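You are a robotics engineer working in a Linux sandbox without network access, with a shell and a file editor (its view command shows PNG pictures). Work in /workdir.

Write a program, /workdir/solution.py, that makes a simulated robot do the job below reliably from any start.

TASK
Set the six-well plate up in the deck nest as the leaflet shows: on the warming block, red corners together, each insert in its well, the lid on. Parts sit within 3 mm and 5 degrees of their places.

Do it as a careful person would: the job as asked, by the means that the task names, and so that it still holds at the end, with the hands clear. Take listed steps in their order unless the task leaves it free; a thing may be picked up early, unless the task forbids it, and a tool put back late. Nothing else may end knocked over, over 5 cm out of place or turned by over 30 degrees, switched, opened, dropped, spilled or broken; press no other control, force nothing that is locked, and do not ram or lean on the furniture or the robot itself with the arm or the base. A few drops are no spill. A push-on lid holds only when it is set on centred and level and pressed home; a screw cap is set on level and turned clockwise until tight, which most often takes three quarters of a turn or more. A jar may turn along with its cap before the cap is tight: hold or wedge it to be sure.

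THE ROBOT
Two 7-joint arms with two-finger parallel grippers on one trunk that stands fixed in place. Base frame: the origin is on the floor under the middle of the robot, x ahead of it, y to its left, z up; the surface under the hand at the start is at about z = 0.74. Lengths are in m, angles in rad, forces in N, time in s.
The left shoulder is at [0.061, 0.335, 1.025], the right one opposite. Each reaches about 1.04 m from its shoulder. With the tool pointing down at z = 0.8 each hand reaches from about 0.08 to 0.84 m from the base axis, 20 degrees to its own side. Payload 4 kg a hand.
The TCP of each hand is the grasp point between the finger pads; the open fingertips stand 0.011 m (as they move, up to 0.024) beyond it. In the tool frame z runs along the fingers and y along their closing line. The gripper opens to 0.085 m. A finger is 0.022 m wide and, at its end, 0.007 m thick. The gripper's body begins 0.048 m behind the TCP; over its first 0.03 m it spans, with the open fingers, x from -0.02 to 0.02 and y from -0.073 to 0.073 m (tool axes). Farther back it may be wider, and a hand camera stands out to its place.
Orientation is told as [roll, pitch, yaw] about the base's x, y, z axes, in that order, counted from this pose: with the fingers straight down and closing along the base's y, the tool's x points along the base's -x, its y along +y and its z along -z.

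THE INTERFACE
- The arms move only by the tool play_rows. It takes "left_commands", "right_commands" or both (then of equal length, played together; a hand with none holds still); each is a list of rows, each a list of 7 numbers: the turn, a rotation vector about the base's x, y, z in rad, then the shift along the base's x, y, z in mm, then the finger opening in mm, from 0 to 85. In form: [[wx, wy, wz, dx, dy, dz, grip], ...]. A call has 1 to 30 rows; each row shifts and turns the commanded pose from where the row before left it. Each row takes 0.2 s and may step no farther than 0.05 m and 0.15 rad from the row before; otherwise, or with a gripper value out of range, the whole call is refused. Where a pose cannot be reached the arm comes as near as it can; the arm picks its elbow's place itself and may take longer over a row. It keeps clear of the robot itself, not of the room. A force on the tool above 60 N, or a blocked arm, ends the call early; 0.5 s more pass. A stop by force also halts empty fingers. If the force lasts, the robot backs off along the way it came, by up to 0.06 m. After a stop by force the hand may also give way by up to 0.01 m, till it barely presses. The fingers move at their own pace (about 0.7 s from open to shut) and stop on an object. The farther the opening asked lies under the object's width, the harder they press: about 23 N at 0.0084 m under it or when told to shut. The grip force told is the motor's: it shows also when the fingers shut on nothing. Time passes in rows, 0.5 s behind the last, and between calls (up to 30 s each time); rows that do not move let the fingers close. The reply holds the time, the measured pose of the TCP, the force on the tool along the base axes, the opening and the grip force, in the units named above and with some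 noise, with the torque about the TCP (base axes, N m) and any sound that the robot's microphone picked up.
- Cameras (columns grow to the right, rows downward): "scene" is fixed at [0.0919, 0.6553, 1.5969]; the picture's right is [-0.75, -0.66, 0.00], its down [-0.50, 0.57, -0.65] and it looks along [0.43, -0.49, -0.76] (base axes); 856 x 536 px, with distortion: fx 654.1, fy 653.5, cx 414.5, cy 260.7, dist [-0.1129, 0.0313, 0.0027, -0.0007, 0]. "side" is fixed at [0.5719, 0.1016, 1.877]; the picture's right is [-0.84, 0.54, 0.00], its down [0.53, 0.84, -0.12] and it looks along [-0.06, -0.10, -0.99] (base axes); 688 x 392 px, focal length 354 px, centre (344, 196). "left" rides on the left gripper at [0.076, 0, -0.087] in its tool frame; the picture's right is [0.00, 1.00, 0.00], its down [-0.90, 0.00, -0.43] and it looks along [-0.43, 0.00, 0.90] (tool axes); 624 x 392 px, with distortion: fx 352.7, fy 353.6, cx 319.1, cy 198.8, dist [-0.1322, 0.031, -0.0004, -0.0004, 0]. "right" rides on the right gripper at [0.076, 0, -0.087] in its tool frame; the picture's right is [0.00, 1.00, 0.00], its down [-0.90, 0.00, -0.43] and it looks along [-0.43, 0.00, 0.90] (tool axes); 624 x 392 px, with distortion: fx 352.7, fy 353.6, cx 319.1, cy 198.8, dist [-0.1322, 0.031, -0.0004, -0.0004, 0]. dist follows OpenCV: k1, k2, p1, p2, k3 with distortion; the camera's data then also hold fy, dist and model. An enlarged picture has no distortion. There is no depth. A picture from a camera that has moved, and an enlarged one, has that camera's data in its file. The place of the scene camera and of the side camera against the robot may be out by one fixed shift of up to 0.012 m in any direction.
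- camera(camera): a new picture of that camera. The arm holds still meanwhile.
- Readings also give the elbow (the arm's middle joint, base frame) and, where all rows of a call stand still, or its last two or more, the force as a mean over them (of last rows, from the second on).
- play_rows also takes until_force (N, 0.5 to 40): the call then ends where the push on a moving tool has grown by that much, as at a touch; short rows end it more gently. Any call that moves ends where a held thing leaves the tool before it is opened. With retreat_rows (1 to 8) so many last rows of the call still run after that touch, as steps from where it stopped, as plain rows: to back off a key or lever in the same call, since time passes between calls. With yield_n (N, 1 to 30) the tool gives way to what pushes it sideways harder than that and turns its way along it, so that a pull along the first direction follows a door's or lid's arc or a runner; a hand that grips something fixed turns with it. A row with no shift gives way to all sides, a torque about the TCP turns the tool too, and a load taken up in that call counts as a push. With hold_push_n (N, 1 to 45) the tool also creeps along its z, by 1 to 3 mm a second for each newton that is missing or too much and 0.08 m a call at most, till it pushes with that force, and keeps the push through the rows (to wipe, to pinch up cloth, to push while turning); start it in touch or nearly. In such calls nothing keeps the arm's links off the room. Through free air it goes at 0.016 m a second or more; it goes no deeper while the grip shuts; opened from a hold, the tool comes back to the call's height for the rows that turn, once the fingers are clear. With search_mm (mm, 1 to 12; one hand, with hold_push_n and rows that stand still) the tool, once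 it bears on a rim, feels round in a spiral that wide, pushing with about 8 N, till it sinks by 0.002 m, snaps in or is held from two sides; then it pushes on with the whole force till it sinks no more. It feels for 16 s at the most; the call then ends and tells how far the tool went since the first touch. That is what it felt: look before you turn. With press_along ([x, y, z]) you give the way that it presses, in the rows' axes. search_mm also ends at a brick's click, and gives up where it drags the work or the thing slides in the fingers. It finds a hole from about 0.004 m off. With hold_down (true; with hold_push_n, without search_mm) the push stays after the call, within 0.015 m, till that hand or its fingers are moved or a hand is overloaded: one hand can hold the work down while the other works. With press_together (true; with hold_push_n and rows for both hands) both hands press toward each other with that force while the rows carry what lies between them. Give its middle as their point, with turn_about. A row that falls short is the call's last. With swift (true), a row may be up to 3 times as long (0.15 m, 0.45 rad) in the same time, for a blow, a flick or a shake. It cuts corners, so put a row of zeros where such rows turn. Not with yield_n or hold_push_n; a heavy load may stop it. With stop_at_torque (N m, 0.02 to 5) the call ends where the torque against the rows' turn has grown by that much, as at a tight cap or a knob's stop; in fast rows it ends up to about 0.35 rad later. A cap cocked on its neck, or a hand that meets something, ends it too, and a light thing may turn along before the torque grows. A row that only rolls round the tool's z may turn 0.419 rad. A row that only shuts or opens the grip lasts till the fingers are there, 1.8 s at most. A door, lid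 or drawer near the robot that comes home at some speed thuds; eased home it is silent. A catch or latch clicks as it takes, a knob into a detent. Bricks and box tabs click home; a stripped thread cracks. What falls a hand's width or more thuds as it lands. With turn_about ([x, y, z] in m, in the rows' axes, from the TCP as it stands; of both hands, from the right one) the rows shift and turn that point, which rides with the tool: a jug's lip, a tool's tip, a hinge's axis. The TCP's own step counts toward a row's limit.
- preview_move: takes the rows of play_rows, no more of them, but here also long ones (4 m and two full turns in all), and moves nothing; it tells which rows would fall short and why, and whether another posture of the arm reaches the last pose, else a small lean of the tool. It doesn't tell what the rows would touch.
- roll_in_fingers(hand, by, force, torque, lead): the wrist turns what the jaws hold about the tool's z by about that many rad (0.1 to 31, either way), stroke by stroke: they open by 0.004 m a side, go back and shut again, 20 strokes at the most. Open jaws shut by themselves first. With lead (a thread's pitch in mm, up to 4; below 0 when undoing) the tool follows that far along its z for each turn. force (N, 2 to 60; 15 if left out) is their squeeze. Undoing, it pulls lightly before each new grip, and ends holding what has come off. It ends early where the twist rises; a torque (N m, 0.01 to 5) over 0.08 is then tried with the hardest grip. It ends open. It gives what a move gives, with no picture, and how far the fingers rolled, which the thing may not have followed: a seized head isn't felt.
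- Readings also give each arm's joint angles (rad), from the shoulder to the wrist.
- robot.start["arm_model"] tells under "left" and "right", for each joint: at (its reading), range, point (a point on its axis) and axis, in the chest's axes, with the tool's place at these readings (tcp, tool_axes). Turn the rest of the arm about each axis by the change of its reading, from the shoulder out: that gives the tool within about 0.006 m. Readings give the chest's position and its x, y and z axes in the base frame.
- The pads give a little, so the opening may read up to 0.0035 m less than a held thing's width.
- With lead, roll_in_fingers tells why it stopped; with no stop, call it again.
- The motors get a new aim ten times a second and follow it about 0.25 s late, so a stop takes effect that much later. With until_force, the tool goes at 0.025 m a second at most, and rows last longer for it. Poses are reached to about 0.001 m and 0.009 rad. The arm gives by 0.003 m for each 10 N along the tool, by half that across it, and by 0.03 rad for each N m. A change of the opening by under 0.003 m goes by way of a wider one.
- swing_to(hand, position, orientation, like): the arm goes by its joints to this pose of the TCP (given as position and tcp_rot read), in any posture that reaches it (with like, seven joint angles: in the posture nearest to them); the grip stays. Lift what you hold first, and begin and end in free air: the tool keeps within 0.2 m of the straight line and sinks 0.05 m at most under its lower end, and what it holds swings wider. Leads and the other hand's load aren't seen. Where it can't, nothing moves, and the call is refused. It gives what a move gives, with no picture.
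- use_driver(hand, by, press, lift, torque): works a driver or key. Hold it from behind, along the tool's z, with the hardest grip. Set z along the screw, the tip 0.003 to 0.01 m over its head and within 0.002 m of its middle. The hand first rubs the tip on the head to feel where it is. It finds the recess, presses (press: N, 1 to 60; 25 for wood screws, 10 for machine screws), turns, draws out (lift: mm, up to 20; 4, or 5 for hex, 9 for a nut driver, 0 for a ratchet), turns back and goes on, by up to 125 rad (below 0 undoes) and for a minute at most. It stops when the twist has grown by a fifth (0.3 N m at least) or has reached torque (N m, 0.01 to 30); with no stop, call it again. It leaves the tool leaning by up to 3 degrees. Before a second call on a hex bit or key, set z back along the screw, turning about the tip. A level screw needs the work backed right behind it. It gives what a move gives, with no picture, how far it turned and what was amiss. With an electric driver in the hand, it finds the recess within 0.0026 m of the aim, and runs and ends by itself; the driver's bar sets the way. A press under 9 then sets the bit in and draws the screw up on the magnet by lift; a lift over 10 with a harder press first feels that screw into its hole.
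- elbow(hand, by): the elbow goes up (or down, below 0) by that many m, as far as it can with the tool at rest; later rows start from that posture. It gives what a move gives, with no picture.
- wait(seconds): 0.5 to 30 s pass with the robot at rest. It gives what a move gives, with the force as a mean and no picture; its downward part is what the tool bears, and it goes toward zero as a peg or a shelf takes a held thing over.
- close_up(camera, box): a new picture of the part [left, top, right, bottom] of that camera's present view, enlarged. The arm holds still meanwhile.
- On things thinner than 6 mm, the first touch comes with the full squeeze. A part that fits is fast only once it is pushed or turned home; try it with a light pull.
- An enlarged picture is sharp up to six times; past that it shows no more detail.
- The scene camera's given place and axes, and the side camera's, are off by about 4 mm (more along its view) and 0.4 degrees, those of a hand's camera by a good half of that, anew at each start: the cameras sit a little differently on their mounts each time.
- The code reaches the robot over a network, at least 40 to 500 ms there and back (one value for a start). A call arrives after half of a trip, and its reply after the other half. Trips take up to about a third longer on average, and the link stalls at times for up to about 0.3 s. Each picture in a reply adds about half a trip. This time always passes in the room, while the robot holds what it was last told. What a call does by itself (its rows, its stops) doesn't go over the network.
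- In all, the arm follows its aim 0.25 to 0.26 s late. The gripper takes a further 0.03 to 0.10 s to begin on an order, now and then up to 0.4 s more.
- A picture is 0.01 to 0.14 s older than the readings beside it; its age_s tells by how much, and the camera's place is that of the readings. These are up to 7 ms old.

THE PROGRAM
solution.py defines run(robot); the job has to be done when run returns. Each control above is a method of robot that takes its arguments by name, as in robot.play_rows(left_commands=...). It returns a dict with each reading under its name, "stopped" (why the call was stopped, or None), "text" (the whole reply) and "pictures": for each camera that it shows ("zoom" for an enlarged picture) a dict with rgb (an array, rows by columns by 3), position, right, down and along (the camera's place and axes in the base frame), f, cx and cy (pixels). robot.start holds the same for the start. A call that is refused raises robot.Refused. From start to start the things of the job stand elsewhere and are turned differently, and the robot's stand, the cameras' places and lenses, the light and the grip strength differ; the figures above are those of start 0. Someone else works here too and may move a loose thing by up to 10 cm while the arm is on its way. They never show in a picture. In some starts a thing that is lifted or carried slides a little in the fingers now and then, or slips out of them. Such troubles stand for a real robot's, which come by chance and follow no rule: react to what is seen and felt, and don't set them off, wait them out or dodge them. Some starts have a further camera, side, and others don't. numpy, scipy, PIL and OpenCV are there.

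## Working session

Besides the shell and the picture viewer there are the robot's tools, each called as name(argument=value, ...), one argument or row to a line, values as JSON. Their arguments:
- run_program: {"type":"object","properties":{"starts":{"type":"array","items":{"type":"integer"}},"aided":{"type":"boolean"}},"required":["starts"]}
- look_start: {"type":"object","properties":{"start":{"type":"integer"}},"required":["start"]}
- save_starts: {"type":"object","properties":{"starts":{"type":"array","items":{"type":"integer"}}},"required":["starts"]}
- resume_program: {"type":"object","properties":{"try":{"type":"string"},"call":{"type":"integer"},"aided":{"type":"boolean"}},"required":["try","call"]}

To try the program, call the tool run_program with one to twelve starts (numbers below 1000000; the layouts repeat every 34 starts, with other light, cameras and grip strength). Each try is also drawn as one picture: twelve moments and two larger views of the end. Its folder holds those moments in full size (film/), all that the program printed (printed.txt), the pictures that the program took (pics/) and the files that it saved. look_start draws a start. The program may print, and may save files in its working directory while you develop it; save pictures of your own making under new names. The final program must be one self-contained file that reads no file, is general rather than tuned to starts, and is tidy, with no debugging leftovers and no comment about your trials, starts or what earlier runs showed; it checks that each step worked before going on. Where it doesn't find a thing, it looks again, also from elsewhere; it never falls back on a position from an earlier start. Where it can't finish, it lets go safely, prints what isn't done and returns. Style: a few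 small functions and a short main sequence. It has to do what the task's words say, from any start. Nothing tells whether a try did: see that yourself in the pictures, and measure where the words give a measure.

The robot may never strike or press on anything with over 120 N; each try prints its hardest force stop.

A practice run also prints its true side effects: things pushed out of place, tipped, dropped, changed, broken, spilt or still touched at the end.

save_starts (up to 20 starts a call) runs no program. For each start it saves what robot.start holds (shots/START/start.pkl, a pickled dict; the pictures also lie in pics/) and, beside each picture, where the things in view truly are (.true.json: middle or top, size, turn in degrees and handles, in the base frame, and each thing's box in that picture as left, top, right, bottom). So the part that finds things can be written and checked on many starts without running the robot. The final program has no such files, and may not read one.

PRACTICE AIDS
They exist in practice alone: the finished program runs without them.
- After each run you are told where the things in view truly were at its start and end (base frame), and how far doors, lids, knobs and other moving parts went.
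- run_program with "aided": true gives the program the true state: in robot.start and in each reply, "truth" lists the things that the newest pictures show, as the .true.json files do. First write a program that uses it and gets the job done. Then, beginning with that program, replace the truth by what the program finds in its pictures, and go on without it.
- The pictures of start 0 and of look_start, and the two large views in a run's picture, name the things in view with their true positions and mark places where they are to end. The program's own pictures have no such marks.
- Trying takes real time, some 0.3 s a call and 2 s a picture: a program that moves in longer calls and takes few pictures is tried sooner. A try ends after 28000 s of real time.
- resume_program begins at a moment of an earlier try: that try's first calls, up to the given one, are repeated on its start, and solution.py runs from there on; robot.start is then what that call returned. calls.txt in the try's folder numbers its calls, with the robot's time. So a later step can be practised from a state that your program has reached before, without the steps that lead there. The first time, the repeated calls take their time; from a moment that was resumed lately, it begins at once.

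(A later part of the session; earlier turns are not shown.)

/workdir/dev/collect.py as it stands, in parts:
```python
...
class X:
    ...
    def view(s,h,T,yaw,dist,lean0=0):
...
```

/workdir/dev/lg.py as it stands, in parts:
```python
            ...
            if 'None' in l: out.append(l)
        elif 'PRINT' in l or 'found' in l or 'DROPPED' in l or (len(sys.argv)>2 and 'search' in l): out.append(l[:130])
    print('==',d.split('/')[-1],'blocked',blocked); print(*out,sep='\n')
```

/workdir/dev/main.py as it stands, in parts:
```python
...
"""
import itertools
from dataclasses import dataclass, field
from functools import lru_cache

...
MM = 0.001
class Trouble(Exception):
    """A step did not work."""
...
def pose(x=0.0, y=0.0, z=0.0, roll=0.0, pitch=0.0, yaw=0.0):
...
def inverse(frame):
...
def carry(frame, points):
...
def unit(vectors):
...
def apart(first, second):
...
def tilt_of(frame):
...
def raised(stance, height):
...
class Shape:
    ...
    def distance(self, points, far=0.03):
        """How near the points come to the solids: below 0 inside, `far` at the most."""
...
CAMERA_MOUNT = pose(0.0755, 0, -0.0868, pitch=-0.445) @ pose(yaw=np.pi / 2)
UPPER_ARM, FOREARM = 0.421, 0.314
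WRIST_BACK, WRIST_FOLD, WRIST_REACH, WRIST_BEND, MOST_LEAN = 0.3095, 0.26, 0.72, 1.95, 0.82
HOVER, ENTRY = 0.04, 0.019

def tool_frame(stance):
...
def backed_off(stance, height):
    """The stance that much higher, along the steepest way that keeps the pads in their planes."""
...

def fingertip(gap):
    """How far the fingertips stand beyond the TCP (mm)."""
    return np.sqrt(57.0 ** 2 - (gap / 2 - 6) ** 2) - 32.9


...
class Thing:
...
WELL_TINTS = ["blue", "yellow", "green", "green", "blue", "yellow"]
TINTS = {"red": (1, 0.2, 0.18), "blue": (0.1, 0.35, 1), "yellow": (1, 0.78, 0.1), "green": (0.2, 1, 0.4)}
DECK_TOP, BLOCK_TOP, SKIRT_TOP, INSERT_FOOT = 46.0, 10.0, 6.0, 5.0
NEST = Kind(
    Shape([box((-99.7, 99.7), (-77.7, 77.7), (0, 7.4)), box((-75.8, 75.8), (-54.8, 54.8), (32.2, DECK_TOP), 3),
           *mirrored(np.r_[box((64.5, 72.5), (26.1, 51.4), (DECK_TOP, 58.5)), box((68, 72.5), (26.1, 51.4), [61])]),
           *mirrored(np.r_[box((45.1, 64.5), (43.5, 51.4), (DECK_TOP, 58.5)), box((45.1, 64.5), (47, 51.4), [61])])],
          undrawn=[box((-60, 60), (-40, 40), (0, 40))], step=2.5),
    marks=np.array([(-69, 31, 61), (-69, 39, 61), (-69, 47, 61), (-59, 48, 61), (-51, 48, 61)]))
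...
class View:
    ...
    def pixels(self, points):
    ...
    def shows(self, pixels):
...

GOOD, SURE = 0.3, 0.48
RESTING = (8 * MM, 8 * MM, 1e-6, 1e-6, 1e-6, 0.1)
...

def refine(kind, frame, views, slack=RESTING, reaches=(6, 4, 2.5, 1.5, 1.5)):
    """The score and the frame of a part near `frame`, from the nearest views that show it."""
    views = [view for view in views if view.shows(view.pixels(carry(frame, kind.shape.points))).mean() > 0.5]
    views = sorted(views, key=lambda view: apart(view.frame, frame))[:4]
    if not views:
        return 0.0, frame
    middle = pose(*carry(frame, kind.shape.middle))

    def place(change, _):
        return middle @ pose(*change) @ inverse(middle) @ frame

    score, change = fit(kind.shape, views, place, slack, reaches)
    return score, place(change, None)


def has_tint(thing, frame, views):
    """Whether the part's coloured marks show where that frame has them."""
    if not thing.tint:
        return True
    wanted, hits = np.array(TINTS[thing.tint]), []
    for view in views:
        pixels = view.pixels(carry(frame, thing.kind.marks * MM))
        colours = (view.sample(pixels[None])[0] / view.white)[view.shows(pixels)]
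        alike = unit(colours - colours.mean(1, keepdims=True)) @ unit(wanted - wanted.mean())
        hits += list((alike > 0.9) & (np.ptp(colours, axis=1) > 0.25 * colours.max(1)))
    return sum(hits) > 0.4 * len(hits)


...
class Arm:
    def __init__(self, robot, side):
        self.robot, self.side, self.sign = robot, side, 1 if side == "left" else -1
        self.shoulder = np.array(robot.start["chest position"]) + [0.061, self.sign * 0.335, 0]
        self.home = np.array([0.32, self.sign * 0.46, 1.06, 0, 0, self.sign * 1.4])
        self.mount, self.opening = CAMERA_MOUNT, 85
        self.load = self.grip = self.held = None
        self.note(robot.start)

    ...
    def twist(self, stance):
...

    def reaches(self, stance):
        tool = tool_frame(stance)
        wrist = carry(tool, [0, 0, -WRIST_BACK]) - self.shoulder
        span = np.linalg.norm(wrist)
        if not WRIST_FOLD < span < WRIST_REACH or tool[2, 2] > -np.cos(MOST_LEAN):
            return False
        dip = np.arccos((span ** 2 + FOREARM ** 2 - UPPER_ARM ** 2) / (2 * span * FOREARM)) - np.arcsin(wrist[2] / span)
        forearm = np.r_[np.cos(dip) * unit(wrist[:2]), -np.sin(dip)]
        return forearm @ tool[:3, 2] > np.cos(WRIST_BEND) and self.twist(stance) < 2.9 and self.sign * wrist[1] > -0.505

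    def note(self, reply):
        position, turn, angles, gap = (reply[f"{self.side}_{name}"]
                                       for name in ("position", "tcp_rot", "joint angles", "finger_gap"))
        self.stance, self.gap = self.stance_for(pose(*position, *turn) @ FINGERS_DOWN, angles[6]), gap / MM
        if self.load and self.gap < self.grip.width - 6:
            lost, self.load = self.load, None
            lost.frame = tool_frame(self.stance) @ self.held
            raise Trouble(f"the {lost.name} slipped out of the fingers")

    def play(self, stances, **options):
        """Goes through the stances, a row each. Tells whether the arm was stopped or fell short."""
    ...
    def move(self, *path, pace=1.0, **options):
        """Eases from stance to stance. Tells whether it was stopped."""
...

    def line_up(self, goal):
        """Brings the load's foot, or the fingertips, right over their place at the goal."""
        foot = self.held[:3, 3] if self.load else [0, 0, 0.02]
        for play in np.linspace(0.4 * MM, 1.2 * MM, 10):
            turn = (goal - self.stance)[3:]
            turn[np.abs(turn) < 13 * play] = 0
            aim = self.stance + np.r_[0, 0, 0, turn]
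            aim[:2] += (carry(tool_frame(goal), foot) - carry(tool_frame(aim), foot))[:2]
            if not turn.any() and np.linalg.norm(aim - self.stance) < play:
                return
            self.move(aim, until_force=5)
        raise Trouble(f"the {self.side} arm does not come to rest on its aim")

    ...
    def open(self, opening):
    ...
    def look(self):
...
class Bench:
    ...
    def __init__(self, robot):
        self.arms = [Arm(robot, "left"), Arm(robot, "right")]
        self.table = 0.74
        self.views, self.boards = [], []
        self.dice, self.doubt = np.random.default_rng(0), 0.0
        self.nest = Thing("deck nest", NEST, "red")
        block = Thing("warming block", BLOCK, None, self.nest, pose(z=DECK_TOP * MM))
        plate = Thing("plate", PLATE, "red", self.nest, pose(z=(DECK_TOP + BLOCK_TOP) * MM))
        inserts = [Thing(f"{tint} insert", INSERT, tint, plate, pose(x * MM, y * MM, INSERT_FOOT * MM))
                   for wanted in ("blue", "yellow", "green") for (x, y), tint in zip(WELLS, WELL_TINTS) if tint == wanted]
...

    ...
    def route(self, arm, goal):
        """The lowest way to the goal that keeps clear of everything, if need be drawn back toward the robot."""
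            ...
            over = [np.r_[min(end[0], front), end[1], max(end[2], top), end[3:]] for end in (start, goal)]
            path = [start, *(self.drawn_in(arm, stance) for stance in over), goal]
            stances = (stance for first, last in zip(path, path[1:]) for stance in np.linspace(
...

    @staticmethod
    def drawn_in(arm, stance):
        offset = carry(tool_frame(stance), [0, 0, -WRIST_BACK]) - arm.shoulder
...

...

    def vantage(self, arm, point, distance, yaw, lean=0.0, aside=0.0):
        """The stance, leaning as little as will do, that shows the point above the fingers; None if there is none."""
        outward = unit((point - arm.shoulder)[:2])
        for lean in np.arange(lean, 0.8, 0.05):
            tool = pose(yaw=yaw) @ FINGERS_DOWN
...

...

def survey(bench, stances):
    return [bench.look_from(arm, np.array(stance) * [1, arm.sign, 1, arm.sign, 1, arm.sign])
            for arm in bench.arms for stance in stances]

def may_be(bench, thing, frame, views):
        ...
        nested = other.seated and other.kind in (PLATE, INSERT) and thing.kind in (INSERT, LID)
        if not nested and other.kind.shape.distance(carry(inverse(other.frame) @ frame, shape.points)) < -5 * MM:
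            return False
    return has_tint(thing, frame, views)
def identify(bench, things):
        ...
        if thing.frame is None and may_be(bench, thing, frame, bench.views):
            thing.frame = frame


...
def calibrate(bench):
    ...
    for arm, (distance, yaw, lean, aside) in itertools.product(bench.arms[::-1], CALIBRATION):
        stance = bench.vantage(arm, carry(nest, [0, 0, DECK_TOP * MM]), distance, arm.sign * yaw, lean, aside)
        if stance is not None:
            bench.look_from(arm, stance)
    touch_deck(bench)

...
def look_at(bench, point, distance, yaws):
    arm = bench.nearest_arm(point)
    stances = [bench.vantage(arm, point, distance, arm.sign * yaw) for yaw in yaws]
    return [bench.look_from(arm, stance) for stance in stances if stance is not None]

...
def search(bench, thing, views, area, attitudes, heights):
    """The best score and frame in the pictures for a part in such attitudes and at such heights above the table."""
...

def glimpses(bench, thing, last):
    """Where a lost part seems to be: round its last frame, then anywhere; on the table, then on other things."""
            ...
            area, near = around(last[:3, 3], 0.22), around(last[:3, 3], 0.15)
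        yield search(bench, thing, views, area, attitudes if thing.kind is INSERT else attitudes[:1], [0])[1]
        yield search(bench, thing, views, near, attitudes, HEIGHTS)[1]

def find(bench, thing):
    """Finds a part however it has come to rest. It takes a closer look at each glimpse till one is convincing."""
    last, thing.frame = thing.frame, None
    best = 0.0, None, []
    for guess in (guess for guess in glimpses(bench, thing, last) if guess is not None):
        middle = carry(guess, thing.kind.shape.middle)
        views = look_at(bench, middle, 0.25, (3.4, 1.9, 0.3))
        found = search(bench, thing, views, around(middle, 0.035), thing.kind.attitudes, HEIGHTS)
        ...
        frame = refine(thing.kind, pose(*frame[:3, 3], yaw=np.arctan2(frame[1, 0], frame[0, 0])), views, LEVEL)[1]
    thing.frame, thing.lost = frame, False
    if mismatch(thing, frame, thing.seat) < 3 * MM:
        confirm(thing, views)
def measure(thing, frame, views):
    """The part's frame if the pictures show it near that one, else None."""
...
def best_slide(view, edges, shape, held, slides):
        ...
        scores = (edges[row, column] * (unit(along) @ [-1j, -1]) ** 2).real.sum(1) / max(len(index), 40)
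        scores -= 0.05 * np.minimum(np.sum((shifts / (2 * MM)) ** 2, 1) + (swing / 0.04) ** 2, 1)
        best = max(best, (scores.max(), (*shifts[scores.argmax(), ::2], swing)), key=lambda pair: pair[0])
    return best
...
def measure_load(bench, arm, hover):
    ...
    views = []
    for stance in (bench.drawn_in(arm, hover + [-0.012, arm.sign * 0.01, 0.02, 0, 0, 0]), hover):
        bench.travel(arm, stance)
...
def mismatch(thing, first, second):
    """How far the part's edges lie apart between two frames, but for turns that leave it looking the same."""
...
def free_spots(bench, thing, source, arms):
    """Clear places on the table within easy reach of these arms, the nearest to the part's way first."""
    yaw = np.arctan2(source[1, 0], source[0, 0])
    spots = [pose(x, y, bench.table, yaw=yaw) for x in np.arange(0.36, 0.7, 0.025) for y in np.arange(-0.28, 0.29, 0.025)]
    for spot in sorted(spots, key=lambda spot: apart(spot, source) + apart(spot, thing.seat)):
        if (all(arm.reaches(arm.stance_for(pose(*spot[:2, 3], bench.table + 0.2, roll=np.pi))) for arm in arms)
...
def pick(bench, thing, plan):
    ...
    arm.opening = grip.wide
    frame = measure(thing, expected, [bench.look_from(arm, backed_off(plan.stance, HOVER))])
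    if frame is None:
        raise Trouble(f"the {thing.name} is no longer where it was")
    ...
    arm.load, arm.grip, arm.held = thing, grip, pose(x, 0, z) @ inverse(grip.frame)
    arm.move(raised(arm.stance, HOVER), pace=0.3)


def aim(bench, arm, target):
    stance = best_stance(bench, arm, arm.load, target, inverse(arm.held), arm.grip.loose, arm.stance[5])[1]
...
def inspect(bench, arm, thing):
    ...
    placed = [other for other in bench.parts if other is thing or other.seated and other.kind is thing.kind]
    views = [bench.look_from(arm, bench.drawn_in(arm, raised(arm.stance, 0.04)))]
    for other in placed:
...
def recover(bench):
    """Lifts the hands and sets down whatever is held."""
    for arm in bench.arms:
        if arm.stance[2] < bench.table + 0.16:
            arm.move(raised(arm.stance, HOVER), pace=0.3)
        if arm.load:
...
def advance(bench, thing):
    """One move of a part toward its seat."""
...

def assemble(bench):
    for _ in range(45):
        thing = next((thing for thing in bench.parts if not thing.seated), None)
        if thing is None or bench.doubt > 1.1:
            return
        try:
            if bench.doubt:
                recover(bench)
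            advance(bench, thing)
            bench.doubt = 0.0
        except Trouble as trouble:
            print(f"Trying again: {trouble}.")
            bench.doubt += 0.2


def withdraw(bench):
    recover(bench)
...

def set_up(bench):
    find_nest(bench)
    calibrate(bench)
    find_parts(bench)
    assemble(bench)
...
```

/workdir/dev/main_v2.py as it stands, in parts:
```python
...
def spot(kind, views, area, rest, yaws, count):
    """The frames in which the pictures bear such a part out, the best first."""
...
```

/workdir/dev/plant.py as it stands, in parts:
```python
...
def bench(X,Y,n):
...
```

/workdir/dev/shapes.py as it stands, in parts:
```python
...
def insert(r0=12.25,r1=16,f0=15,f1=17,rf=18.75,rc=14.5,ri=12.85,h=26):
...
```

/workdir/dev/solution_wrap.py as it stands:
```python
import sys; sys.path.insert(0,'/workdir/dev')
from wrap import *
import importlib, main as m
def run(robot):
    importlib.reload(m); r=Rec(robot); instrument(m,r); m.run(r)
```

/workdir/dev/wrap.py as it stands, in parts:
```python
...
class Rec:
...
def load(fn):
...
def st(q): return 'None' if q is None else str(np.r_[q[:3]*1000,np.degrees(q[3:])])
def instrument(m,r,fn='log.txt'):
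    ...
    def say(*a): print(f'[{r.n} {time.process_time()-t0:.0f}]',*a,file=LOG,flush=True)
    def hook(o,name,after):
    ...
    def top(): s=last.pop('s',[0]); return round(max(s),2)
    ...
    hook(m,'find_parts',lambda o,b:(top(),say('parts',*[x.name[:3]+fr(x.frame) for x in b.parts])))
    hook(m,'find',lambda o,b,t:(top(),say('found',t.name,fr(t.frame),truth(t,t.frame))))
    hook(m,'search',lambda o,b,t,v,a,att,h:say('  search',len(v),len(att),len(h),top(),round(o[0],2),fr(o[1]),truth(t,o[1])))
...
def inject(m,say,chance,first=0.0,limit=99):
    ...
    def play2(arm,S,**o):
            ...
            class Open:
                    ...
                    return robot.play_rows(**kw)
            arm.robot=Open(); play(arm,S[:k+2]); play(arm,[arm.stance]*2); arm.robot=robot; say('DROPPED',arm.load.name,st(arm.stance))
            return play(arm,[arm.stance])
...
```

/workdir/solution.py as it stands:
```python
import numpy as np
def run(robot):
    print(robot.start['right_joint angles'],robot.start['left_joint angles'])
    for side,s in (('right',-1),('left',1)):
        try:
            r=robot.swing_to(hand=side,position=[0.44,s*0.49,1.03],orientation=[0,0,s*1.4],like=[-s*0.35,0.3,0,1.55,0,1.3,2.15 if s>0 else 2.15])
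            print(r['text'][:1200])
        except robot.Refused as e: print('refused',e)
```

```bash
cd /workdir/dev && cat > jr.py <<'EOF'
import sys,glob; sys.path.insert(0,'/workdir/dev')
from wrap import *
np.set_printoptions(precision=2,linewidth=220)
first=True
for d in sorted(glob.glob(f'/workdir/runs/{sys.argv[1]}*')):
    f=open(d+'/rec.pkl','rb'); Q={'left':[],'right':[]}; short=0
    while True:
        try: name,kw,r=pickle.load(f)
        except EOFError: break
        if first and 'arm_model' in r: print(r['arm_model']['left']); first=False
        if 'left_joint angles' in r:
            for s in Q: Q[s].append(r[s+'_joint angles'])
    for s in Q:
        q=np.array(Q[s]); print(d.split('/')[-1],s[0],q.min(0),q.max(0),'q2<-.3:',(q[:,1]<-.3).sum(),len(q))
EOF
python jr.py 01[34]
```

```text
{'at': [0.71785, 0.32707, -0.06842, 1.48877, 0.02269, 1.32628, 2.35288], 'range': [[-3.05433, 3.05433], [-2.19911, 2.19911], [-3.05433, 3.05433], [0.03491, 2.53073], [-3.05433, 3.05433], [-2.04204, 2.04204], [-3.05433, 3.05433]], 'point': [[0.06, 0.33, -0.1284], [0.0635, 0.334, 0.0], [0.1186, 0.2944, 0.1992], [0.1651, 0.2454, 0.3986], [0.3032, 0.0975, 0.3483], [0.3755, 0.0245, 0.3227], [0.3754, 0.0244, 0.1552]], 'axis': [[0.0, 0.0, -1.0], [0.6578, 0.7532, 0.0], [0.242, -0.2113, 0.947], [0.705, 0.7089, -0.022], [0.6842, -0.688, -0.2419], [0.7091, 0.7052, 0.0001], [0.0002, -0.0001, -1.0]], 'slides': [False, False, False, False, False, False, False], 'tcp': [0.3755, 0.0243, 0.0132], 'tool_axes': [[-1.0, -0.0005, -0.0002], [-0.0005, 1.0, -0.0001], [0.0002, -0.0001, -1.0]]}
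013_start12 l [-0.32 -0.09 -0.24  0.53 -0.63  0.57 -2.04] [0.92 1.13 0.83 1.87 0.21 1.81 2.83] q2<-.3: 0 254
013_start12 r [ 0.08 -0.36  0.28  0.53 -0.93  0.63 -2.44] [1.20 1.30 1.24 1.88 0.34 1.82 2.95] q2<-.3: 6 254
013_start17 l [-0.78 -0.30 -0.85  0.04 -1.11  0.50 -1.98] [1.07 1.35 1.32 1.97 0.62 2.01 2.69] q2<-.3: 0 260
013_start17 r [-0.95 -0.04 -0.85  0.45 -0.01  0.86 -2.28] [0.68 1.30 0.09 1.85 0.58 1.86 2.56] q2<-.3: 0 260
013_start2 l [-0.63 -0.04 -0.64  0.40 -0.16  0.62 -2.10] [0.71 1.20 0.17 1.85 0.56 1.83 2.62] q2<-.3: 0 219
013_start2 r [-1.90  0.28 -1.81  0.52  0.25  0.91 -2.20] [ 0.47  1.26 -0.31  1.82  0.92  1.94  2.43] q2<-.3: 0 219
013_start3 l [-0.65 -0.04 -0.69  0.42 -0.35  0.46 -1.98] [0.70 1.28 0.39 2.16 0.55 1.84 2.61] q2<-.3: 0 261
013_start3 r [-1.57 -0.07 -1.33  0.43 -0.48  0.59 -2.32] [0.90 1.28 0.61 2.02 0.78 1.92 2.51] q2<-.3: 0 261
013_start4 l [-0.49 -0.06 -0.49  0.46 -0.59  0.51 -1.79] [0.89 1.27 0.66 1.93 0.27 1.81 2.72] q2<-.3: 0 344
013_start4 r [ 0.03 -1.20 -0.10  0.42 -0.47  0.73 -0.56] [3.06 1.23 1.96 1.88 1.36 1.94 2.49] q2<-.3: 246 344
013_start5 l [-0.59 -0.04 -0.59  0.42 -0.33  0.57 -2.01] [0.99 1.28 0.34 1.85 0.52 1.84 2.63] q2<-.3: 0 236
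013_start5 r [-1.96 -0.03 -1.80  0.42 -0.02  0.62 -2.23] [ 0.55  1.36 -0.18  1.83  0.89  1.92  2.47] q2<-.3: 0 236
013_start6 l [-0.70 -0.04 -0.72  0.74 -0.57  0.18 -1.91] [0.69 1.04 0.38 2.46 0.55 1.85 2.61] q2<-.3: 0 251
013_start6 r [-1.58 -0.03 -1.29  0.46 -0.02  0.66 -2.33] [ 0.65  1.21 -0.06  2.01  0.79  1.91  2.56] q2<-.3: 0 251
013_start7 l [-0.79 -0.04 -0.62  0.59 -0.47  0.40 -1.72] [0.69 1.20 0.54 2.11 0.48 1.82 2.67] q2<-.3: 0 309
013_start7 r [-0.77 -0.04 -0.80  0.41 -0.05  0.76 -2.27] [0.75 1.27 0.31 1.86 0.50 1.85 2.60] q2<-.3: 0 309
014_start10 l [-0.53 -0.04 -0.71  0.63 -0.42  0.25 -1.84] [0.78 1.23 0.49 2.32 0.69 1.82 2.66] q2<-.3: 0 278
014_start10 r [-1.68 -0.04 -1.28  0.47 -0.10  0.35 -2.34] [0.67 1.12 0.21 2.27 0.80 1.91 2.46] q2<-.3: 0 278
014_start11 l [-0.83 -0.04 -0.76  0.67 -0.28  0.53 -2.00] [0.66 1.06 0.33 1.96 0.60 1.83 2.60] q2<-.3: 0 313
014_start11 r [-1.42 -0.04 -1.20  0.46 -0.09  0.38 -2.21] [0.73 1.29 0.26 2.22 0.76 1.89 2.47] q2<-.3: 0 313
014_start13 l [-0.31 -0.07 -0.43  0.76 -0.48  0.40 -1.97] [0.90 0.95 0.62 2.12 0.36 1.81 2.72] q2<-.3: 0 249
014_start13 r [-1.86 -0.03 -1.73  0.74 -0.39  0.52 -2.19] [0.78 1.07 0.45 2.05 0.87 1.94 2.42] q2<-.3: 0 249
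014_start14 l [-0.57 -0.04 -0.60  0.68 -0.44  0.56 -2.07] [0.77 1.13 0.50 1.87 0.52 1.83 2.63] q2<-.3: 0 245
014_start14 r [-1.95 -0.04 -1.68  0.53 -0.18  0.51 -2.18] [0.67 1.25 0.17 2.02 0.85 1.93 2.44] q2<-.3: 0 245
014_start15 l [-0.56 -0.05 -0.60  0.41 -0.37  0.21 -1.86] [0.74 1.21 0.43 2.37 0.45 1.83 2.64] q2<-.3: 0 260
014_start15 r [-0.77 -0.06 -0.80  0.50 -0.24  0.35 -2.17] [0.88 1.09 0.52 2.27 0.46 1.83 2.60] q2<-.3: 0 260
014_start16 l [-0.70 -0.05 -0.75  0.68 -0.24  0.36 -2.09] [0.77 1.03 0.38 2.15 0.61 1.85 2.60] q2<-.3: 0 328
014_start16 r [-1.44 -0.05 -1.21  0.52 -0.42  0.22 -2.12] [0.80 1.24 0.56 2.44 0.73 1.91 2.61] q2<-.3: 0 328
014_start8 l [-0.56 -0.07 -0.56  0.75 -0.49  0.48 -1.83] [0.76 1.02 0.68 2.05 0.47 1.83 2.71] q2<-.3: 0 271
014_start8 r [-1.40 -0.05 -1.19  0.41 -0.34  0.64 -2.28] [0.75 1.18 0.40 1.88 0.78 1.90 2.47] q2<-.3: 0 271
014_start9 l [-0.62 -0.07 -0.51  0.55 -0.69  0.47 -1.89] [0.96 1.23 0.82 2.08 0.40 1.82 2.85] q2<-.3: 0 277
014_start9 r [-1.44 -0.05 -1.21  0.68 -0.39  0.60 -2.20] [0.82 1.10 0.48 1.90 0.72 1.89 2.47] q2<-.3: 0 277
```

```bash
cd /workdir/dev && python - <<'EOF'
import re
s=open('main.py').read()
def sub(a,b,n=1):
    global s
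    assert s.count(a)==n,(s.count(a),a)
    s=s.replace(a,b)
sub("import itertools\nfrom dataclasses","import itertools\nfrom contextlib import suppress\nfrom dataclasses")
# tints
sub('''TINTS = {"red": (1, 0.2, 0.18), "blue": (0.1, 0.35, 1), "yellow": (1, 0.78, 0.1), "green": (0.2, 1, 0.4)}''',
    '''TINTS = {"red": (1, 0.51, 0.5), "blue": (0.4, 0.57, 1), "yellow": (1, 0.78, 0.1), "green": (0.5, 1, 0.63)}''')
sub("(np.ptp(colours, axis=1) > 0.25 * colours.max(1))","(np.ptp(colours, axis=1) > 0.5 * np.ptp(wanted) * colours.max(1))")
sub("GOOD, SURE = 0.3, 0.48","GOOD, LIKELY, SURE = 0.3, 0.38, 0.48")
# posture
sub('''UPPER_ARM, FOREARM = 0.421, 0.314
''','''UPPER_ARM, FOREARM, ELBOW_OFFSET = 0.421, 0.314, 0.084
''')
sub('''def fingertip(gap):''','''def wrist_range(height):
    """How near and how far from the shoulder's upright axis the wrist may be, at that height over the shoulder."""
    upper_arm_upright = ELBOW_OFFSET + np.sqrt(max(FOREARM ** 2 - (UPPER_ARM - height) ** 2, 0))
    folded, stretched = (np.sqrt(max(span ** 2 - height ** 2, 0)) for span in (WRIST_FOLD, WRIST_REACH))
    return max(upper_arm_upright, folded), stretched


def fingertip(gap):''')
sub("np.array([0.32, self.sign * 0.46, 1.06, 0, 0, self.sign * 1.4])","np.array([0.44, self.sign * 0.49, 1.03, 0, 0, self.sign * 1.4])")
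a=s.index("    def reaches(self, stance):"); b=s.index("    def note(self, reply):")
s=s[:a]+'''    def wrist(self, stance):
        return carry(tool_frame(stance), [0, 0, -WRIST_BACK]) - self.shoulder

    def bend(self, stance):
        """The angle between the forearm and the tool, with the elbow up."""
        wrist = self.wrist(stance)
        span = np.linalg.norm(wrist)
        dip = np.arccos((span ** 2 + FOREARM ** 2 - UPPER_ARM ** 2) / (2 * span * FOREARM)) - np.arcsin(wrist[2] / span)
        return np.arccos(np.r_[np.cos(dip) * unit(wrist[:2]), -np.sin(dip)] @ tool_frame(stance)[:3, 2])

    def reaches(self, stance):
        wrist = self.wrist(stance)
        near, far = wrist_range(wrist[2])
        return (near < np.hypot(*wrist[:2]) < far and self.sign * wrist[1] > -WRIST_ACROSS
                and tilt_of(pose(*stance)) < MOST_LEAN and self.bend(stance) < WRIST_BEND and self.twist(stance) < 2.9)

    def within_reach(self, stance):
        """The stance moved in or out, and leaning less, as far as the arm needs that."""
        for share in (1, 0.8, 0.6, 0.4, 0.2, 0):
            near = stance * [1, 1, 1, share, share, 1]
            wrist = self.wrist(near)
            near[:2] += unit(wrist[:2]) * np.clip(np.hypot(*wrist[:2]), *wrist_range(wrist[2])) - wrist[:2]
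            if self.bend(near) < WRIST_BEND:
                break
        return near

'''+s[b:]
sub("WRIST_BACK, WRIST_FOLD, WRIST_REACH, WRIST_BEND, MOST_LEAN = 0.3095, 0.26, 0.72, 1.95, 0.82\n",
    "WRIST_BACK, WRIST_FOLD, WRIST_REACH, WRIST_ACROSS = 0.3095, 0.26, 0.72, 0.505\nWRIST_BEND, MOST_LEAN = 1.95, 0.82\n")
sub('''        if self.load and self.gap < self.grip.width - 6:''','''        self.flipped = abs(angles[0]) > 2.2 or angles[1] < -0.5
        if self.load and self.gap < self.grip.width - 6:''')
sub('''    def line_up(self, goal):''','''    def swing_home(self):
        """Goes home by the joints, so as to end with the shoulder ahead and the elbow up."""
        position, orientation = self.home.reshape(2, 3).tolist()
        posture = [-self.sign * 0.35, 0.3, 0, 1.55, 0, 1.3, 2.15]
        with suppress(self.robot.Refused):
            self.note(self.robot.swing_to(hand=self.side, position=position, orientation=orientation, like=posture))

    def line_up(self, goal):''')
sub("(self.drawn_in(arm, stance) for stance in over)","map(arm.within_reach, over)")
a=s.index("    @staticmethod\n    def drawn_in"); b=s.index("    def vantage(self")
s=s[:a]+'''    def park(self, arm):
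        if np.abs(arm.stance - arm.home)[:3].max() > 0.03:
            arm.move(*self.route(arm, arm.home))
        if arm.flipped and arm.stance[2] > self.table + 0.2:
            arm.swing_home()

    def travel(self, arm, goal):
        for other in self.arms:
            if other is not arm or arm.flipped:
                self.park(other)
        if arm.move(*self.route(arm, goal), pace=0.7 if arm.load else 1.0):
            raise Trouble(f"the {arm.side} arm was stopped on its way")

    def look_from(self, arm, stances):
        """The views from those of the stances that the arm gets to."""
        views = []
        for stance in (stance for stance in stances if stance is not None):
            with suppress(Trouble):
                self.travel(arm, stance)
                views.append(arm.look())
        self.views += views
        return views

'''+s[b:]
sub('''        """The stance, leaning as little as will do, that shows the point above the fingers; None if there is none."""''',
    '''        """The stance, leaning outward about that much, that shows the point above the fingers, if there is one."""''')
sub("for lean in np.arange(lean, 0.8, 0.05):","for lean in lean + np.array(sorted(np.arange(-0.5, 0.8, 0.05), key=abs)):")
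sub('''    return [bench.look_from(arm, np.array(stance) * [1, arm.sign, 1, arm.sign, 1, arm.sign])
            for arm in bench.arms for stance in stances]''','''    return [view for arm in bench.arms for view in bench.look_from(arm, np.array(stances) * ([1, arm.sign] * 3))]''')
sub('''        stance = bench.vantage(arm, carry(nest, [0, 0, DECK_TOP * MM]), distance, arm.sign * yaw, lean, aside)
        if stance is not None:
            bench.look_from(arm, stance)
''','''        stance = bench.vantage(arm, carry(nest, [0, 0, DECK_TOP * MM]), distance, arm.sign * yaw, lean, aside)
        bench.look_from(arm, [stance])
''')
sub('''    stances = [bench.vantage(arm, point, distance, arm.sign * yaw) for yaw in yaws]
    return [bench.look_from(arm, stance) for stance in stances if stance is not None]''',
'''    return bench.look_from(arm, [bench.vantage(arm, point, distance, arm.sign * yaw) for yaw in yaws])''')
sub("bench.drawn_in(arm, hover + [","arm.within_reach(hover + [")
sub('''    frame = measure(thing, expected, [bench.look_from(arm, backed_off(plan.stance, HOVER))])
''','''    bench.travel(arm, backed_off(plan.stance, HOVER))
    frame = measure(thing, expected, [arm.look()])
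''')
sub("views = [bench.look_from(arm, bench.drawn_in(arm, raised(arm.stance, 0.04)))]","views = bench.look_from(arm, [arm.within_reach(raised(arm.stance, 0.04))])")
sub('''    for arm in bench.arms:
        bench.travel(arm, arm.home)
''','''    for arm in bench.arms:
        bench.park(arm)
''')
sub('''def set_up(bench):
''','''def set_up(bench):
    for arm in bench.arms:
        arm.swing_home()
''')
# slide prior
sub("        scores -= 0.05 * np.minimum(np.sum((shifts / (2 * MM)) ** 2, 1) + (swing / 0.04) ** 2, 1)\n",
    "        scores -= 0.04 * np.minimum(np.sum((shifts / (2 * MM)) ** 2, 1), 1) + 0.09 * min((swing / 0.05) ** 2, 1)\n")
# lift
sub("    arm.move(raised(arm.stance, HOVER), pace=0.3)\n\n\ndef aim","    arm.move(raised(arm.stance, LIFT), pace=0.3)\n\n\ndef aim")
sub("HOVER, ENTRY = 0.04, 0.019","LIFT, HOVER, ENTRY = 0.058, 0.04, 0.019")
open('main.py','w').write(s)
EOF
grep -n "drawn_in\|look_from\|bench.views\|self.views" main.py
```

```text
591:        self.views, self.boards = [], []
647:    def look_from(self, arm, stances):
654:        self.views += views
682:    return [view for arm in bench.arms for view in bench.look_from(arm, np.array(stances) * ([1, arm.sign] * 3))]
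701:    guesses = likely_frames(kind.shape, bench.views, WHOLE_TABLE, [pose(z=bench.table)], yaws, 18 if kind is INSERT else 6)
702:    for (_, frame), thing in itertools.product(borne_out(kind, guesses, bench.views), things):
703:        if thing.frame is None and may_be(bench, thing, frame, bench.views):
710:    guesses = likely_frames(LEAFLET.shape, bench.views, ((0.6, 1.05), (-0.9, 0.6)), [pose(z=bench.table)], yaws, 8)
711:    for _, frame in borne_out(LEAFLET, guesses, bench.views)[::2]:
744:        bench.look_from(arm, [stance])
752:    score, change = fit(NEST.shape, bench.views, place, slack, (12, 8, 5, 3, 2, 1.5, 1.5))
769:    return bench.look_from(arm, [bench.vantage(arm, point, distance, arm.sign * yaw) for yaw in yaws])
1042:    views = bench.look_from(arm, [arm.within_reach(raised(arm.stance, 0.04))])
```

```bash
cd /workdir/dev && python - <<'EOF'
s=open('main.py').read()
def sub(a,b,n=1):
    global s
    assert s.count(a)==n,(s.count(a),a)
    s=s.replace(a,b)
sub("        self.views += views\n","")
sub("        survey(bench, stances)\n        identify","        bench.views += survey(bench, stances)\n        identify")
sub("        bench.look_from(arm, [stance])\n","        bench.views += bench.look_from(arm, [stance])\n")
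sub('''def refine(kind, frame, views,''','''def showing(kind, frame, views):
    return [view for view in views if view.shows(view.pixels(carry(frame, kind.shape.points))).mean() > 0.5]


def refine(kind, frame, views,''')
sub('''    views = [view for view in views if view.shows(view.pixels(carry(frame, kind.shape.points))).mean() > 0.5]
    views = sorted(views, key=lambda view: apart(view.frame, frame))[:4]''','''    views = sorted(showing(kind, frame, views), key=lambda view: apart(view.frame, frame))[:4]''')
sub('''        if not nested and other.kind.shape.distance(carry(inverse(other.frame) @ frame, shape.points)) < -5 * MM:
''','''        overlap = -other.kind.shape.distance(carry(inverse(other.frame) @ frame, shape.points))
        if overlap > 5 * MM and not nested and not other.lost:
''')
sub('''def glimpses(bench, thing, last):''','''def note_moved(bench, views):
    """Marks as lost the loose parts that these pictures show to be gone from their places."""
    for thing in bench.parts:
        if thing.frame is not None and not thing.seated and showing(thing.kind, thing.frame, views):
            thing.lost |= measure(thing, thing.frame, views) is None


def glimpses(bench, thing, last):''')
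sub('''        yield search(bench, thing, views, area, attitudes if''','''        note_moved(bench, views)
        yield search(bench, thing, views, area, attitudes if''')
sub('''    last, thing.frame = thing.frame, None
    best = 0.0, None, []''','''    last, thing.frame, thing.lost = thing.frame, None, False
    best = LIKELY, None, []''')
sub('''    thing.frame, thing.lost = frame, False
    if mismatch(thing, frame, thing.seat) < 3 * MM:''','''    thing.frame = frame
    if thing.base.seated and mismatch(thing, frame, thing.seat) < 3 * MM:''')
sub('''Thing("deck nest", NEST, "red")''','''Thing("deck nest", NEST, "red", seated=True)''')
sub('''    """Clear places on the table within easy reach of these arms, the nearest to the part's way first."""
''','''    """Clear places on the table within reach of these arms, those at a handy distance and near the part's way first."""
    def detour(spot):
        strain = min(abs(np.hypot(*(spot[:3, 3] - arm.shoulder)[:2]) - 0.48) for arm in arms)
        return apart(spot, source) + apart(spot, thing.seat) + 5 * max(strain - 0.06, 0)

''')
sub("sorted(spots, key=lambda spot: apart(spot, source) + apart(spot, thing.seat))","sorted(spots, key=detour)")
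sub('''        find(bench, thing)
        if thing.seated:
            return
''','''        find(bench, thing)
        if thing.seated:
            return
        for other in bench.parts:
            if other.lost and other is not thing:
                find(bench, other)
''')
a=s.index("def assemble(bench):"); b=s.index("def withdraw(bench):")
s=s[:a]+'''def assemble(bench):
    """Moves the parts in their order. The longer one takes, the more the choice of grips is varied."""
    for _ in range(50):
        thing = next((thing for thing in bench.parts if not thing.seated), None)
        if thing is None or bench.doubt > 1.5:
            return
        try:
            if bench.doubt:
                recover(bench)
            advance(bench, thing)
        except Trouble as trouble:
            print(f"Trying again: {trouble}.")
        bench.doubt = 0.0 if thing.seated else bench.doubt + 0.125


'''+s[b:]
open('main.py','w').write(s)
w=open('wrap.py').read()
w=w.replace("arm.robot=Open(); play(arm,S[:k+2]); play(arm,[arm.stance]*2); arm.robot=robot; say('DROPPED',arm.load.name,st(arm.stance))",
"""arm.robot=Open(); name=arm.load.name
            try: play(arm,S[:k+2]); play(arm,[arm.stance]*2)
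            finally: arm.robot=robot; say('DROPPED',name,st(arm.stance))""")
w=w.replace("    hook(m,'find',lambda","    hook(m,'note_moved',lambda o,b,v:(top(),say('  lost',[x.name for x in b.parts if x.lost])))\n    hook(m.Arm,'swing_home',lambda o,a:say('  swing',a.side,st(a.stance),r.last[a.side+'_joint angles']))\n    hook(m,'find',lambda")
open('wrap.py','w').write(w)
l=open('lg.py').read()
l=l.replace("elif 'PRINT' in l or","elif 'PRINT' in l or ('swing' in l and int(l[1:].split()[0])>2) or ('lost' in l and '[]' not in l) or")
open('lg.py','w').write(l)
EOF
python -c "import main" && cp solution_wrap.py ../solution.py && python reg.py 014_start8 014_start9 2>&1 | tail
```

```text
014_start8 0.75 2 [np.float64(0.3), np.float64(0.6), np.float64(0.8), np.float64(0.4), np.float64(0.6), np.float64(0.6), np.float64(0.2), np.float64(0.2), np.float64(0.7)] 40
014_start9 0.73 2 [np.float64(0.5), np.float64(0.3), np.float64(0.2), np.float64(0.3), np.float64(0.3), np.float64(0.2), np.float64(0.2), np.float64(0.3), np.float64(0.7)] 37
```

run_program(
  starts=[4,12,46,20],
  aided=true,
)

```text
start 4: the program ran to its end; ended at 994 s after 438 calls; force stops 0; side effects: none; picture: runs/020_start4/film.png
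truly, at the start (base frame, m): warming block middle [0.445, 0.129, 0.745], turned -97.0 degrees; six-well plate middle [0.613, 0.399, 0.75], turned 77.0 degrees; blue well insert middle [0.506, -0.305, 0.753], turned -99.0 degrees; yellow well insert middle [0.613, -0.116, 0.753], turned -163.0 degrees; green well insert middle [0.484, -0.249, 0.753], turned -179.0 degrees; green well insert middle [0.574, -0.22, 0.753], turned 85.0 degrees; blue well insert middle [0.629, -0.045, 0.753], turned -34.0 degrees; yellow well insert middle [0.724, -0.051, 0.753], turned 139.0 degrees; deep lid middle [0.791, -0.229, 0.764], turned 156.0 degrees; cracked shelf middle [0.674, -0.467, 0.757], turned -178.0 degrees
truly, at the end (base frame, m): warming block middle [0.66, 0.07, 0.791], turned -90.0 degrees; six-well plate middle [0.66, 0.07, 0.806], turned -90.0 degrees; blue well insert middle [0.679, 0.108, 0.814], turned -121.0 degrees; yellow well insert middle [0.68, 0.069, 0.814], turned -129.0 degrees; green well insert middle [0.64, 0.11, 0.814], turned 44.0 degrees; green well insert middle [0.68, 0.031, 0.814], turned 132.0 degrees; blue well insert middle [0.64, 0.07, 0.814], turned -59.0 degrees; yellow well insert middle [0.641, 0.031, 0.814], turned 121.0 degrees; deep lid middle [0.66, 0.07, 0.826], turned -90.0 degrees; shelf middle [0.625, -0.671, 0.882], turned -90.0 degrees; new shelf middle [0.625, -0.671, 0.847], turned -90.0 degrees; shelf middle [0.625, -0.671, 0.812], turned -90.0 degrees; cracked shelf middle [0.674, -0.467, 0.757], turned -178.0 degrees; shelf middle [0.625, -0.671, 0.777], turned -90.0 degrees
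172 Trying again: the blue insert slipped out of the fingers.
416 Trying again: the lid slipped out of the fingers.
438 The plate is set up.

start 12: the program ran to its end; ended at 733 s after 344 calls; force stops 0; side effects: none; picture: runs/020_start12/film.png
truly, at the start (base frame, m): warming block middle [0.428, 0.08, 0.745], turned -8.0 degrees; six-well plate middle [0.631, 0.196, 0.75], turned 13.0 degrees; blue well insert middle [0.512, -0.345, 0.753], turned 163.0 degrees; yellow well insert middle [0.694, -0.28, 0.753], turned -39.0 degrees; green well insert middle [0.752, -0.081, 0.753], turned -149.0 degrees; green well insert middle [0.626, -0.198, 0.753], turned 54.0 degrees; blue well insert middle [0.427, -0.107, 0.753], turned 77.0 degrees; yellow well insert middle [0.508, -0.023, 0.753], turned -179.0 degrees; deep lid middle [0.644, -0.42, 0.764], turned -162.0 degrees; cracked shelf middle [0.624, -0.617, 0.757], turned -178.0 degrees
truly, at the end (base frame, m): warming block middle [0.61, -0.08, 0.791], turned 90.0 degrees; six-well plate middle [0.61, -0.08, 0.806], turned -90.0 degrees; blue well insert middle [0.589, -0.08, 0.814], turned 126.0 degrees; yellow well insert middle [0.59, -0.12, 0.814], turned -59.0 degrees; green well insert middle [0.628, -0.119, 0.814], turned 86.0 degrees; green well insert middle [0.591, -0.04, 0.814], turned 55.0 degrees; blue well insert middle [0.63, -0.042, 0.814], turned 80.0 degrees; yellow well insert middle [0.63, -0.081, 0.814], turned -100.0 degrees; deep lid middle [0.609, -0.08, 0.826], turned 90.0 degrees; cracked shelf middle [0.624, -0.617, 0.757], turned -178.0 degrees; shelf middle [0.575, -0.821, 0.882], turned -90.0 degrees; new shelf middle [0.575, -0.821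, 0.847], turned -90.0 degrees; shelf middle [0.575, -0.821, 0.812], turned -90.0 degrees
67 Trying again: the warming block is no longer where it was.
299 Trying again: the lid slipped out of the fingers.
344 The plate is set up.

start 46: the program ran to its end; ended at 779 s after 347 calls; force stops 0; side effects: none; picture: runs/020_start46/film.png
truly, at the start (base frame, m): warming block middle [0.428, 0.08, 0.745], turned -8.0 degrees; six-well plate middle [0.631, 0.196, 0.75], turned 13.0 degrees; blue well insert middle [0.512, -0.345, 0.753], turned 163.0 degrees; yellow well insert middle [0.694, -0.28, 0.753], turned -39.0 degrees; green well insert middle [0.752, -0.081, 0.753], turned -149.0 degrees; green well insert middle [0.626, -0.198, 0.753], turned 54.0 degrees; blue well insert middle [0.427, -0.107, 0.753], turned 77.0 degrees; yellow well insert middle [0.508, -0.023, 0.753], turned -179.0 degrees; deep lid middle [0.644, -0.42, 0.764], turned -162.0 degrees; cracked shelf middle [0.624, -0.617, 0.757], turned -178.0 degrees
truly, at the end (base frame, m): warming block middle [0.61, -0.079, 0.791], turned -90.0 degrees; six-well plate middle [0.611, -0.08, 0.806], turned -90.0 degrees; blue well insert middle [0.591, -0.082, 0.814], turned 107.0 degrees; yellow well insert middle [0.592, -0.12, 0.814], turned -67.0 degrees; green well insert middle [0.631, -0.12, 0.814], turned 96.0 degrees; green well insert middle [0.591, -0.041, 0.814], turned 144.0 degrees; blue well insert middle [0.63, -0.041, 0.814], turned 81.0 degrees; yellow well insert middle [0.631, -0.081, 0.814], turned 81.0 degrees; deep lid middle [0.611, -0.081, 0.826], turned -90.0 degrees; cracked shelf middle [0.624, -0.617, 0.757], turned -178.0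 degrees; shelf middle [0.575, -0.821, 0.882], turned -90.0 degrees; new shelf middle [0.575, -0.821, 0.847], turned -90.0 degrees; shelf middle [0.575, -0.821, 0.812], turned -90.0 degrees
209 Trying again: the yellow insert slipped out of the fingers.
347 The plate is set up.

start 20: the program ran to its end; ended at 701 s after 344 calls; force stops 0; side effects: none; picture: runs/020_start20/film.png
truly, at the start (base frame, m): warming block middle [0.545, 0.242, 0.745], turned 0.0 degrees; six-well plate middle [0.769, 0.238, 0.75], turned -116.0 degrees; blue well insert middle [0.629, -0.139, 0.753], turned 112.0 degrees; yellow well insert middle [0.804, -0.035, 0.753], turned -85.0 degrees; green well insert middle [0.539, 0.09, 0.753], turned 118.0 degrees; green well insert middle [0.7, -0.381, 0.753], turned -163.0 degrees; blue well insert middle [0.511, -0.178, 0.753], turned 36.0 degrees; yellow well insert middle [0.612, 0.141, 0.753], turned 173.0 degrees; deep lid middle [0.733, -0.234, 0.764], turned -10.0 degrees
truly, at the end (base frame, m): warming block middle [0.66, 0.02, 0.791], turned -90.0 degrees; six-well plate middle [0.661, 0.02, 0.806], turned -90.0 degrees; blue well insert middle [0.68, 0.058, 0.814], turned 114.0 degrees; yellow well insert middle [0.68, 0.019, 0.814], turned -159.0 degrees; green well insert middle [0.681, -0.019, 0.814], turned 46.0 degrees; green well insert middle [0.642, 0.059, 0.814], turned 108.0 degrees; blue well insert middle [0.641, 0.019, 0.814], turned -15.0 degrees; yellow well insert middle [0.64, -0.02, 0.814], turned 175.0 degrees; deep lid middle [0.661, 0.019, 0.826], turned 90.0 degrees; shelf middle [0.625, -0.721, 0.882], turned -90.0 degrees; cracked shelf middle [0.674,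 -0.517, 0.757], turned -178.0 degrees; new shelf middle [0.625, -0.721, 0.847], turned -90.0 degrees; shelf middle [0.625, -0.721, 0.812], turned -90.0 degrees; shelf middle [0.625, -0.721, 0.777], turned -90.0 degrees
344 The plate is set up.
```

```bash
cd /workdir/dev && python lg.py 020 s | cut -c1-170; python jr.py 020 | tail -8
```

```text
== 020_start12 blocked {'lid': [13.8]}
[67 41]   measure warming block 0.08 None d None 
[67 41] PRINT Trying again: the warming block is no longer where it was.
[79 45]   search 3 1 1 0.81 0.81 (481.7,81.4,740.0 y-7.8 t0.4) err[-0.2  0.3 -0.2] t0
[88 61]   search 3 13 10 0.85 0.85 (481.9,81.5,739.8 y-7.8 t0.3) err[-0.0  0.5 -0.4] t0
[88 61] found warming block (481.9,81.5,739.8 y-7.8 t0.0) err[-0.1  0.5 -0.4] t0
yellow[226 86]   load 0.71 shift 2.2 [0.7 1.5 0.0] gap 28.2 err[ 0.1 -1.1 -0.9] t1  t0.2)
[299 120] PRINT Trying again: the lid slipped out of the fingers.
[310 124]   search 3 1 1 0.56 0.56 (643.1,-414.7,741.3 y20.2 t1.1) err[-0.3  0.2  1.2] t0
[316 141]   search 2 13 10 0.56 0.56 (643.0,-415.5,740.0 y-160.0 t0.7) err[-0.2 -0.2 -0.1] t0
[316 141] found lid (642.7,-415.1,740.1 y-160.0 t0.0) err[-0.3 -0.1 -0.1] t0
[344 146] PRINT The plate is set up.
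== 020_start20 blocked {'warming': [12.5, 13.1], 'lid': [13.7]}
[344 148] PRINT The plate is set up.
== 020_start4 blocked {'warming': [12.7], 'lid': [6.5, 6.5, 6.5, 6.3, 6.1, -3.8, 6.7, 6.7, 6.3]}
[113 45] PLAN blue insert (506.1,-304.7,739.9 y4.5 t0.0) rig RELAY
[172 53] PRINT Trying again: the blue insert slipped out of the fingers.
[184 71]   search 3 4 1 0.69 0.69 (628.2,-45.4,740.4 y65.4 t0.1) err[ 0.2 -0.4  0.3] t0
[193 89]   search 3 4 10 0.76 0.76 (628.2,-45.6,740.1 y65.6 t0.4) err[ 0.2 -0.5  0.0] t0
[193 89] found blue insert (628.1,-45.4,740.2 y66.2 t0.0) err[ 0.1 -0.4  0.1] t0
lid[353 196]   load 0.53 shift 20.0 [-5.4 14.2  0.6] gap 14.2 err[ 0.5 -1.5 -8.1] t2  t0.7)
lid[359 200]   load 0.54 shift 0.0 [0.0 0.0 0.0] gap 14.2 err[ 0.2 -2.0 -8.3] t1  t0.2)
lid[379 203]   load 0.51 shift 0.4 [ 0.0 -0.2  0.3] gap 14.2 err[-0.4 -1.7 -8.6] t1  t0.5)
lid[404 207]   load 0.47 shift 0.4 [ 0.1  0.0 -0.3] gap 14.2 err[-0.5 -1.5 -7.9] t1  t0.4)
[416 207] PRINT Trying again: the lid slipped out of the fingers.
[428 210]   search 3 1 1 0.2 0.0 None 
[428 285]   search 3 13 10 0.58 0.58 (660.7,69.7,802.9 y-89.7 t1.5) err[0.1 0.0 0.8] t0
[437 304]   search 3 13 10 0.54 0.54 (660.1,69.9,803.0 y90.2 t0.5) err[-0.1  0.1  0.9] t0
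[437 305] found lid (659.9,70.3,801.9 y-89.7 t0.0) err[-0.1  0.3 -0.2] t0
[438 305] PRINT The plate is set up.
== 020_start46 blocked {'yellow': [3.0, 2.3]}
[209 64] PRINT Trying again: the yellow insert slipped out of the fingers.
[221 84]   search 3 4 1 0.65 0.65 (684.8,-266.4,739.9 y60.7 t1.6) err[ 0.1 -0.4 -0.2] t0
[230 107]   search 3 4 10 0.74 0.74 (685.1,-266.4,739.5 y-177.3 t0.6) err[ 0.3 -0.4 -0.6] t0
[230 107] found yellow insert (685.3,-266.4,739.5 y-177.6 t0.0) err[ 0.3 -0.4 -0.6] t0
[347 148] PRINT The plate is set up.
020_start12 l [-0.52  0.26 -0.64  0.51 -0.44  0.58 -2.09] [0.80 1.16 0.49 1.78 0.44 1.82 2.69] q2<-.3: 0 278
020_start12 r [-0.13  0.27 -0.06  0.60 -0.81  0.58 -2.44] [0.95 1.22 1.24 1.91 0.04 1.83 2.85] q2<-.3: 0 278
020_start20 l [-0.59  0.22 -0.53  0.37 -0.47  0.55 -1.95] [0.64 1.33 0.53 1.83 0.40 1.82 2.69] q2<-.3: 0 283
020_start20 r [-0.22  0.20 -0.79  0.43 -0.61  0.67 -1.95] [0.82 1.27 0.69 1.75 0.21 1.82 2.81] q2<-.3: 0 283
020_start4 l [-0.68  0.27 -0.52  0.42 -0.54  0.52 -1.87] [0.85 1.29 0.59 1.92 0.44 1.87 2.69] q2<-.3: 0 358
020_start4 r [-0.41 -0.60 -0.19  0.43 -0.59  0.61 -2.04] [2.11 1.26 1.42 1.85 0.59 1.83 2.81] q2<-.3: 2 358
020_start46 l [-0.42  0.26 -0.38  0.52 -0.45  0.58 -2.08] [0.80 1.13 0.50 1.78 0.35 1.83 2.69] q2<-.3: 0 284
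020_start46 r [-0.14  0.26 -0.16  0.72 -0.76  0.57 -2.51] [0.94 1.16 1.19 1.91 0.12 1.83 2.81] q2<-.3: 0 284
```

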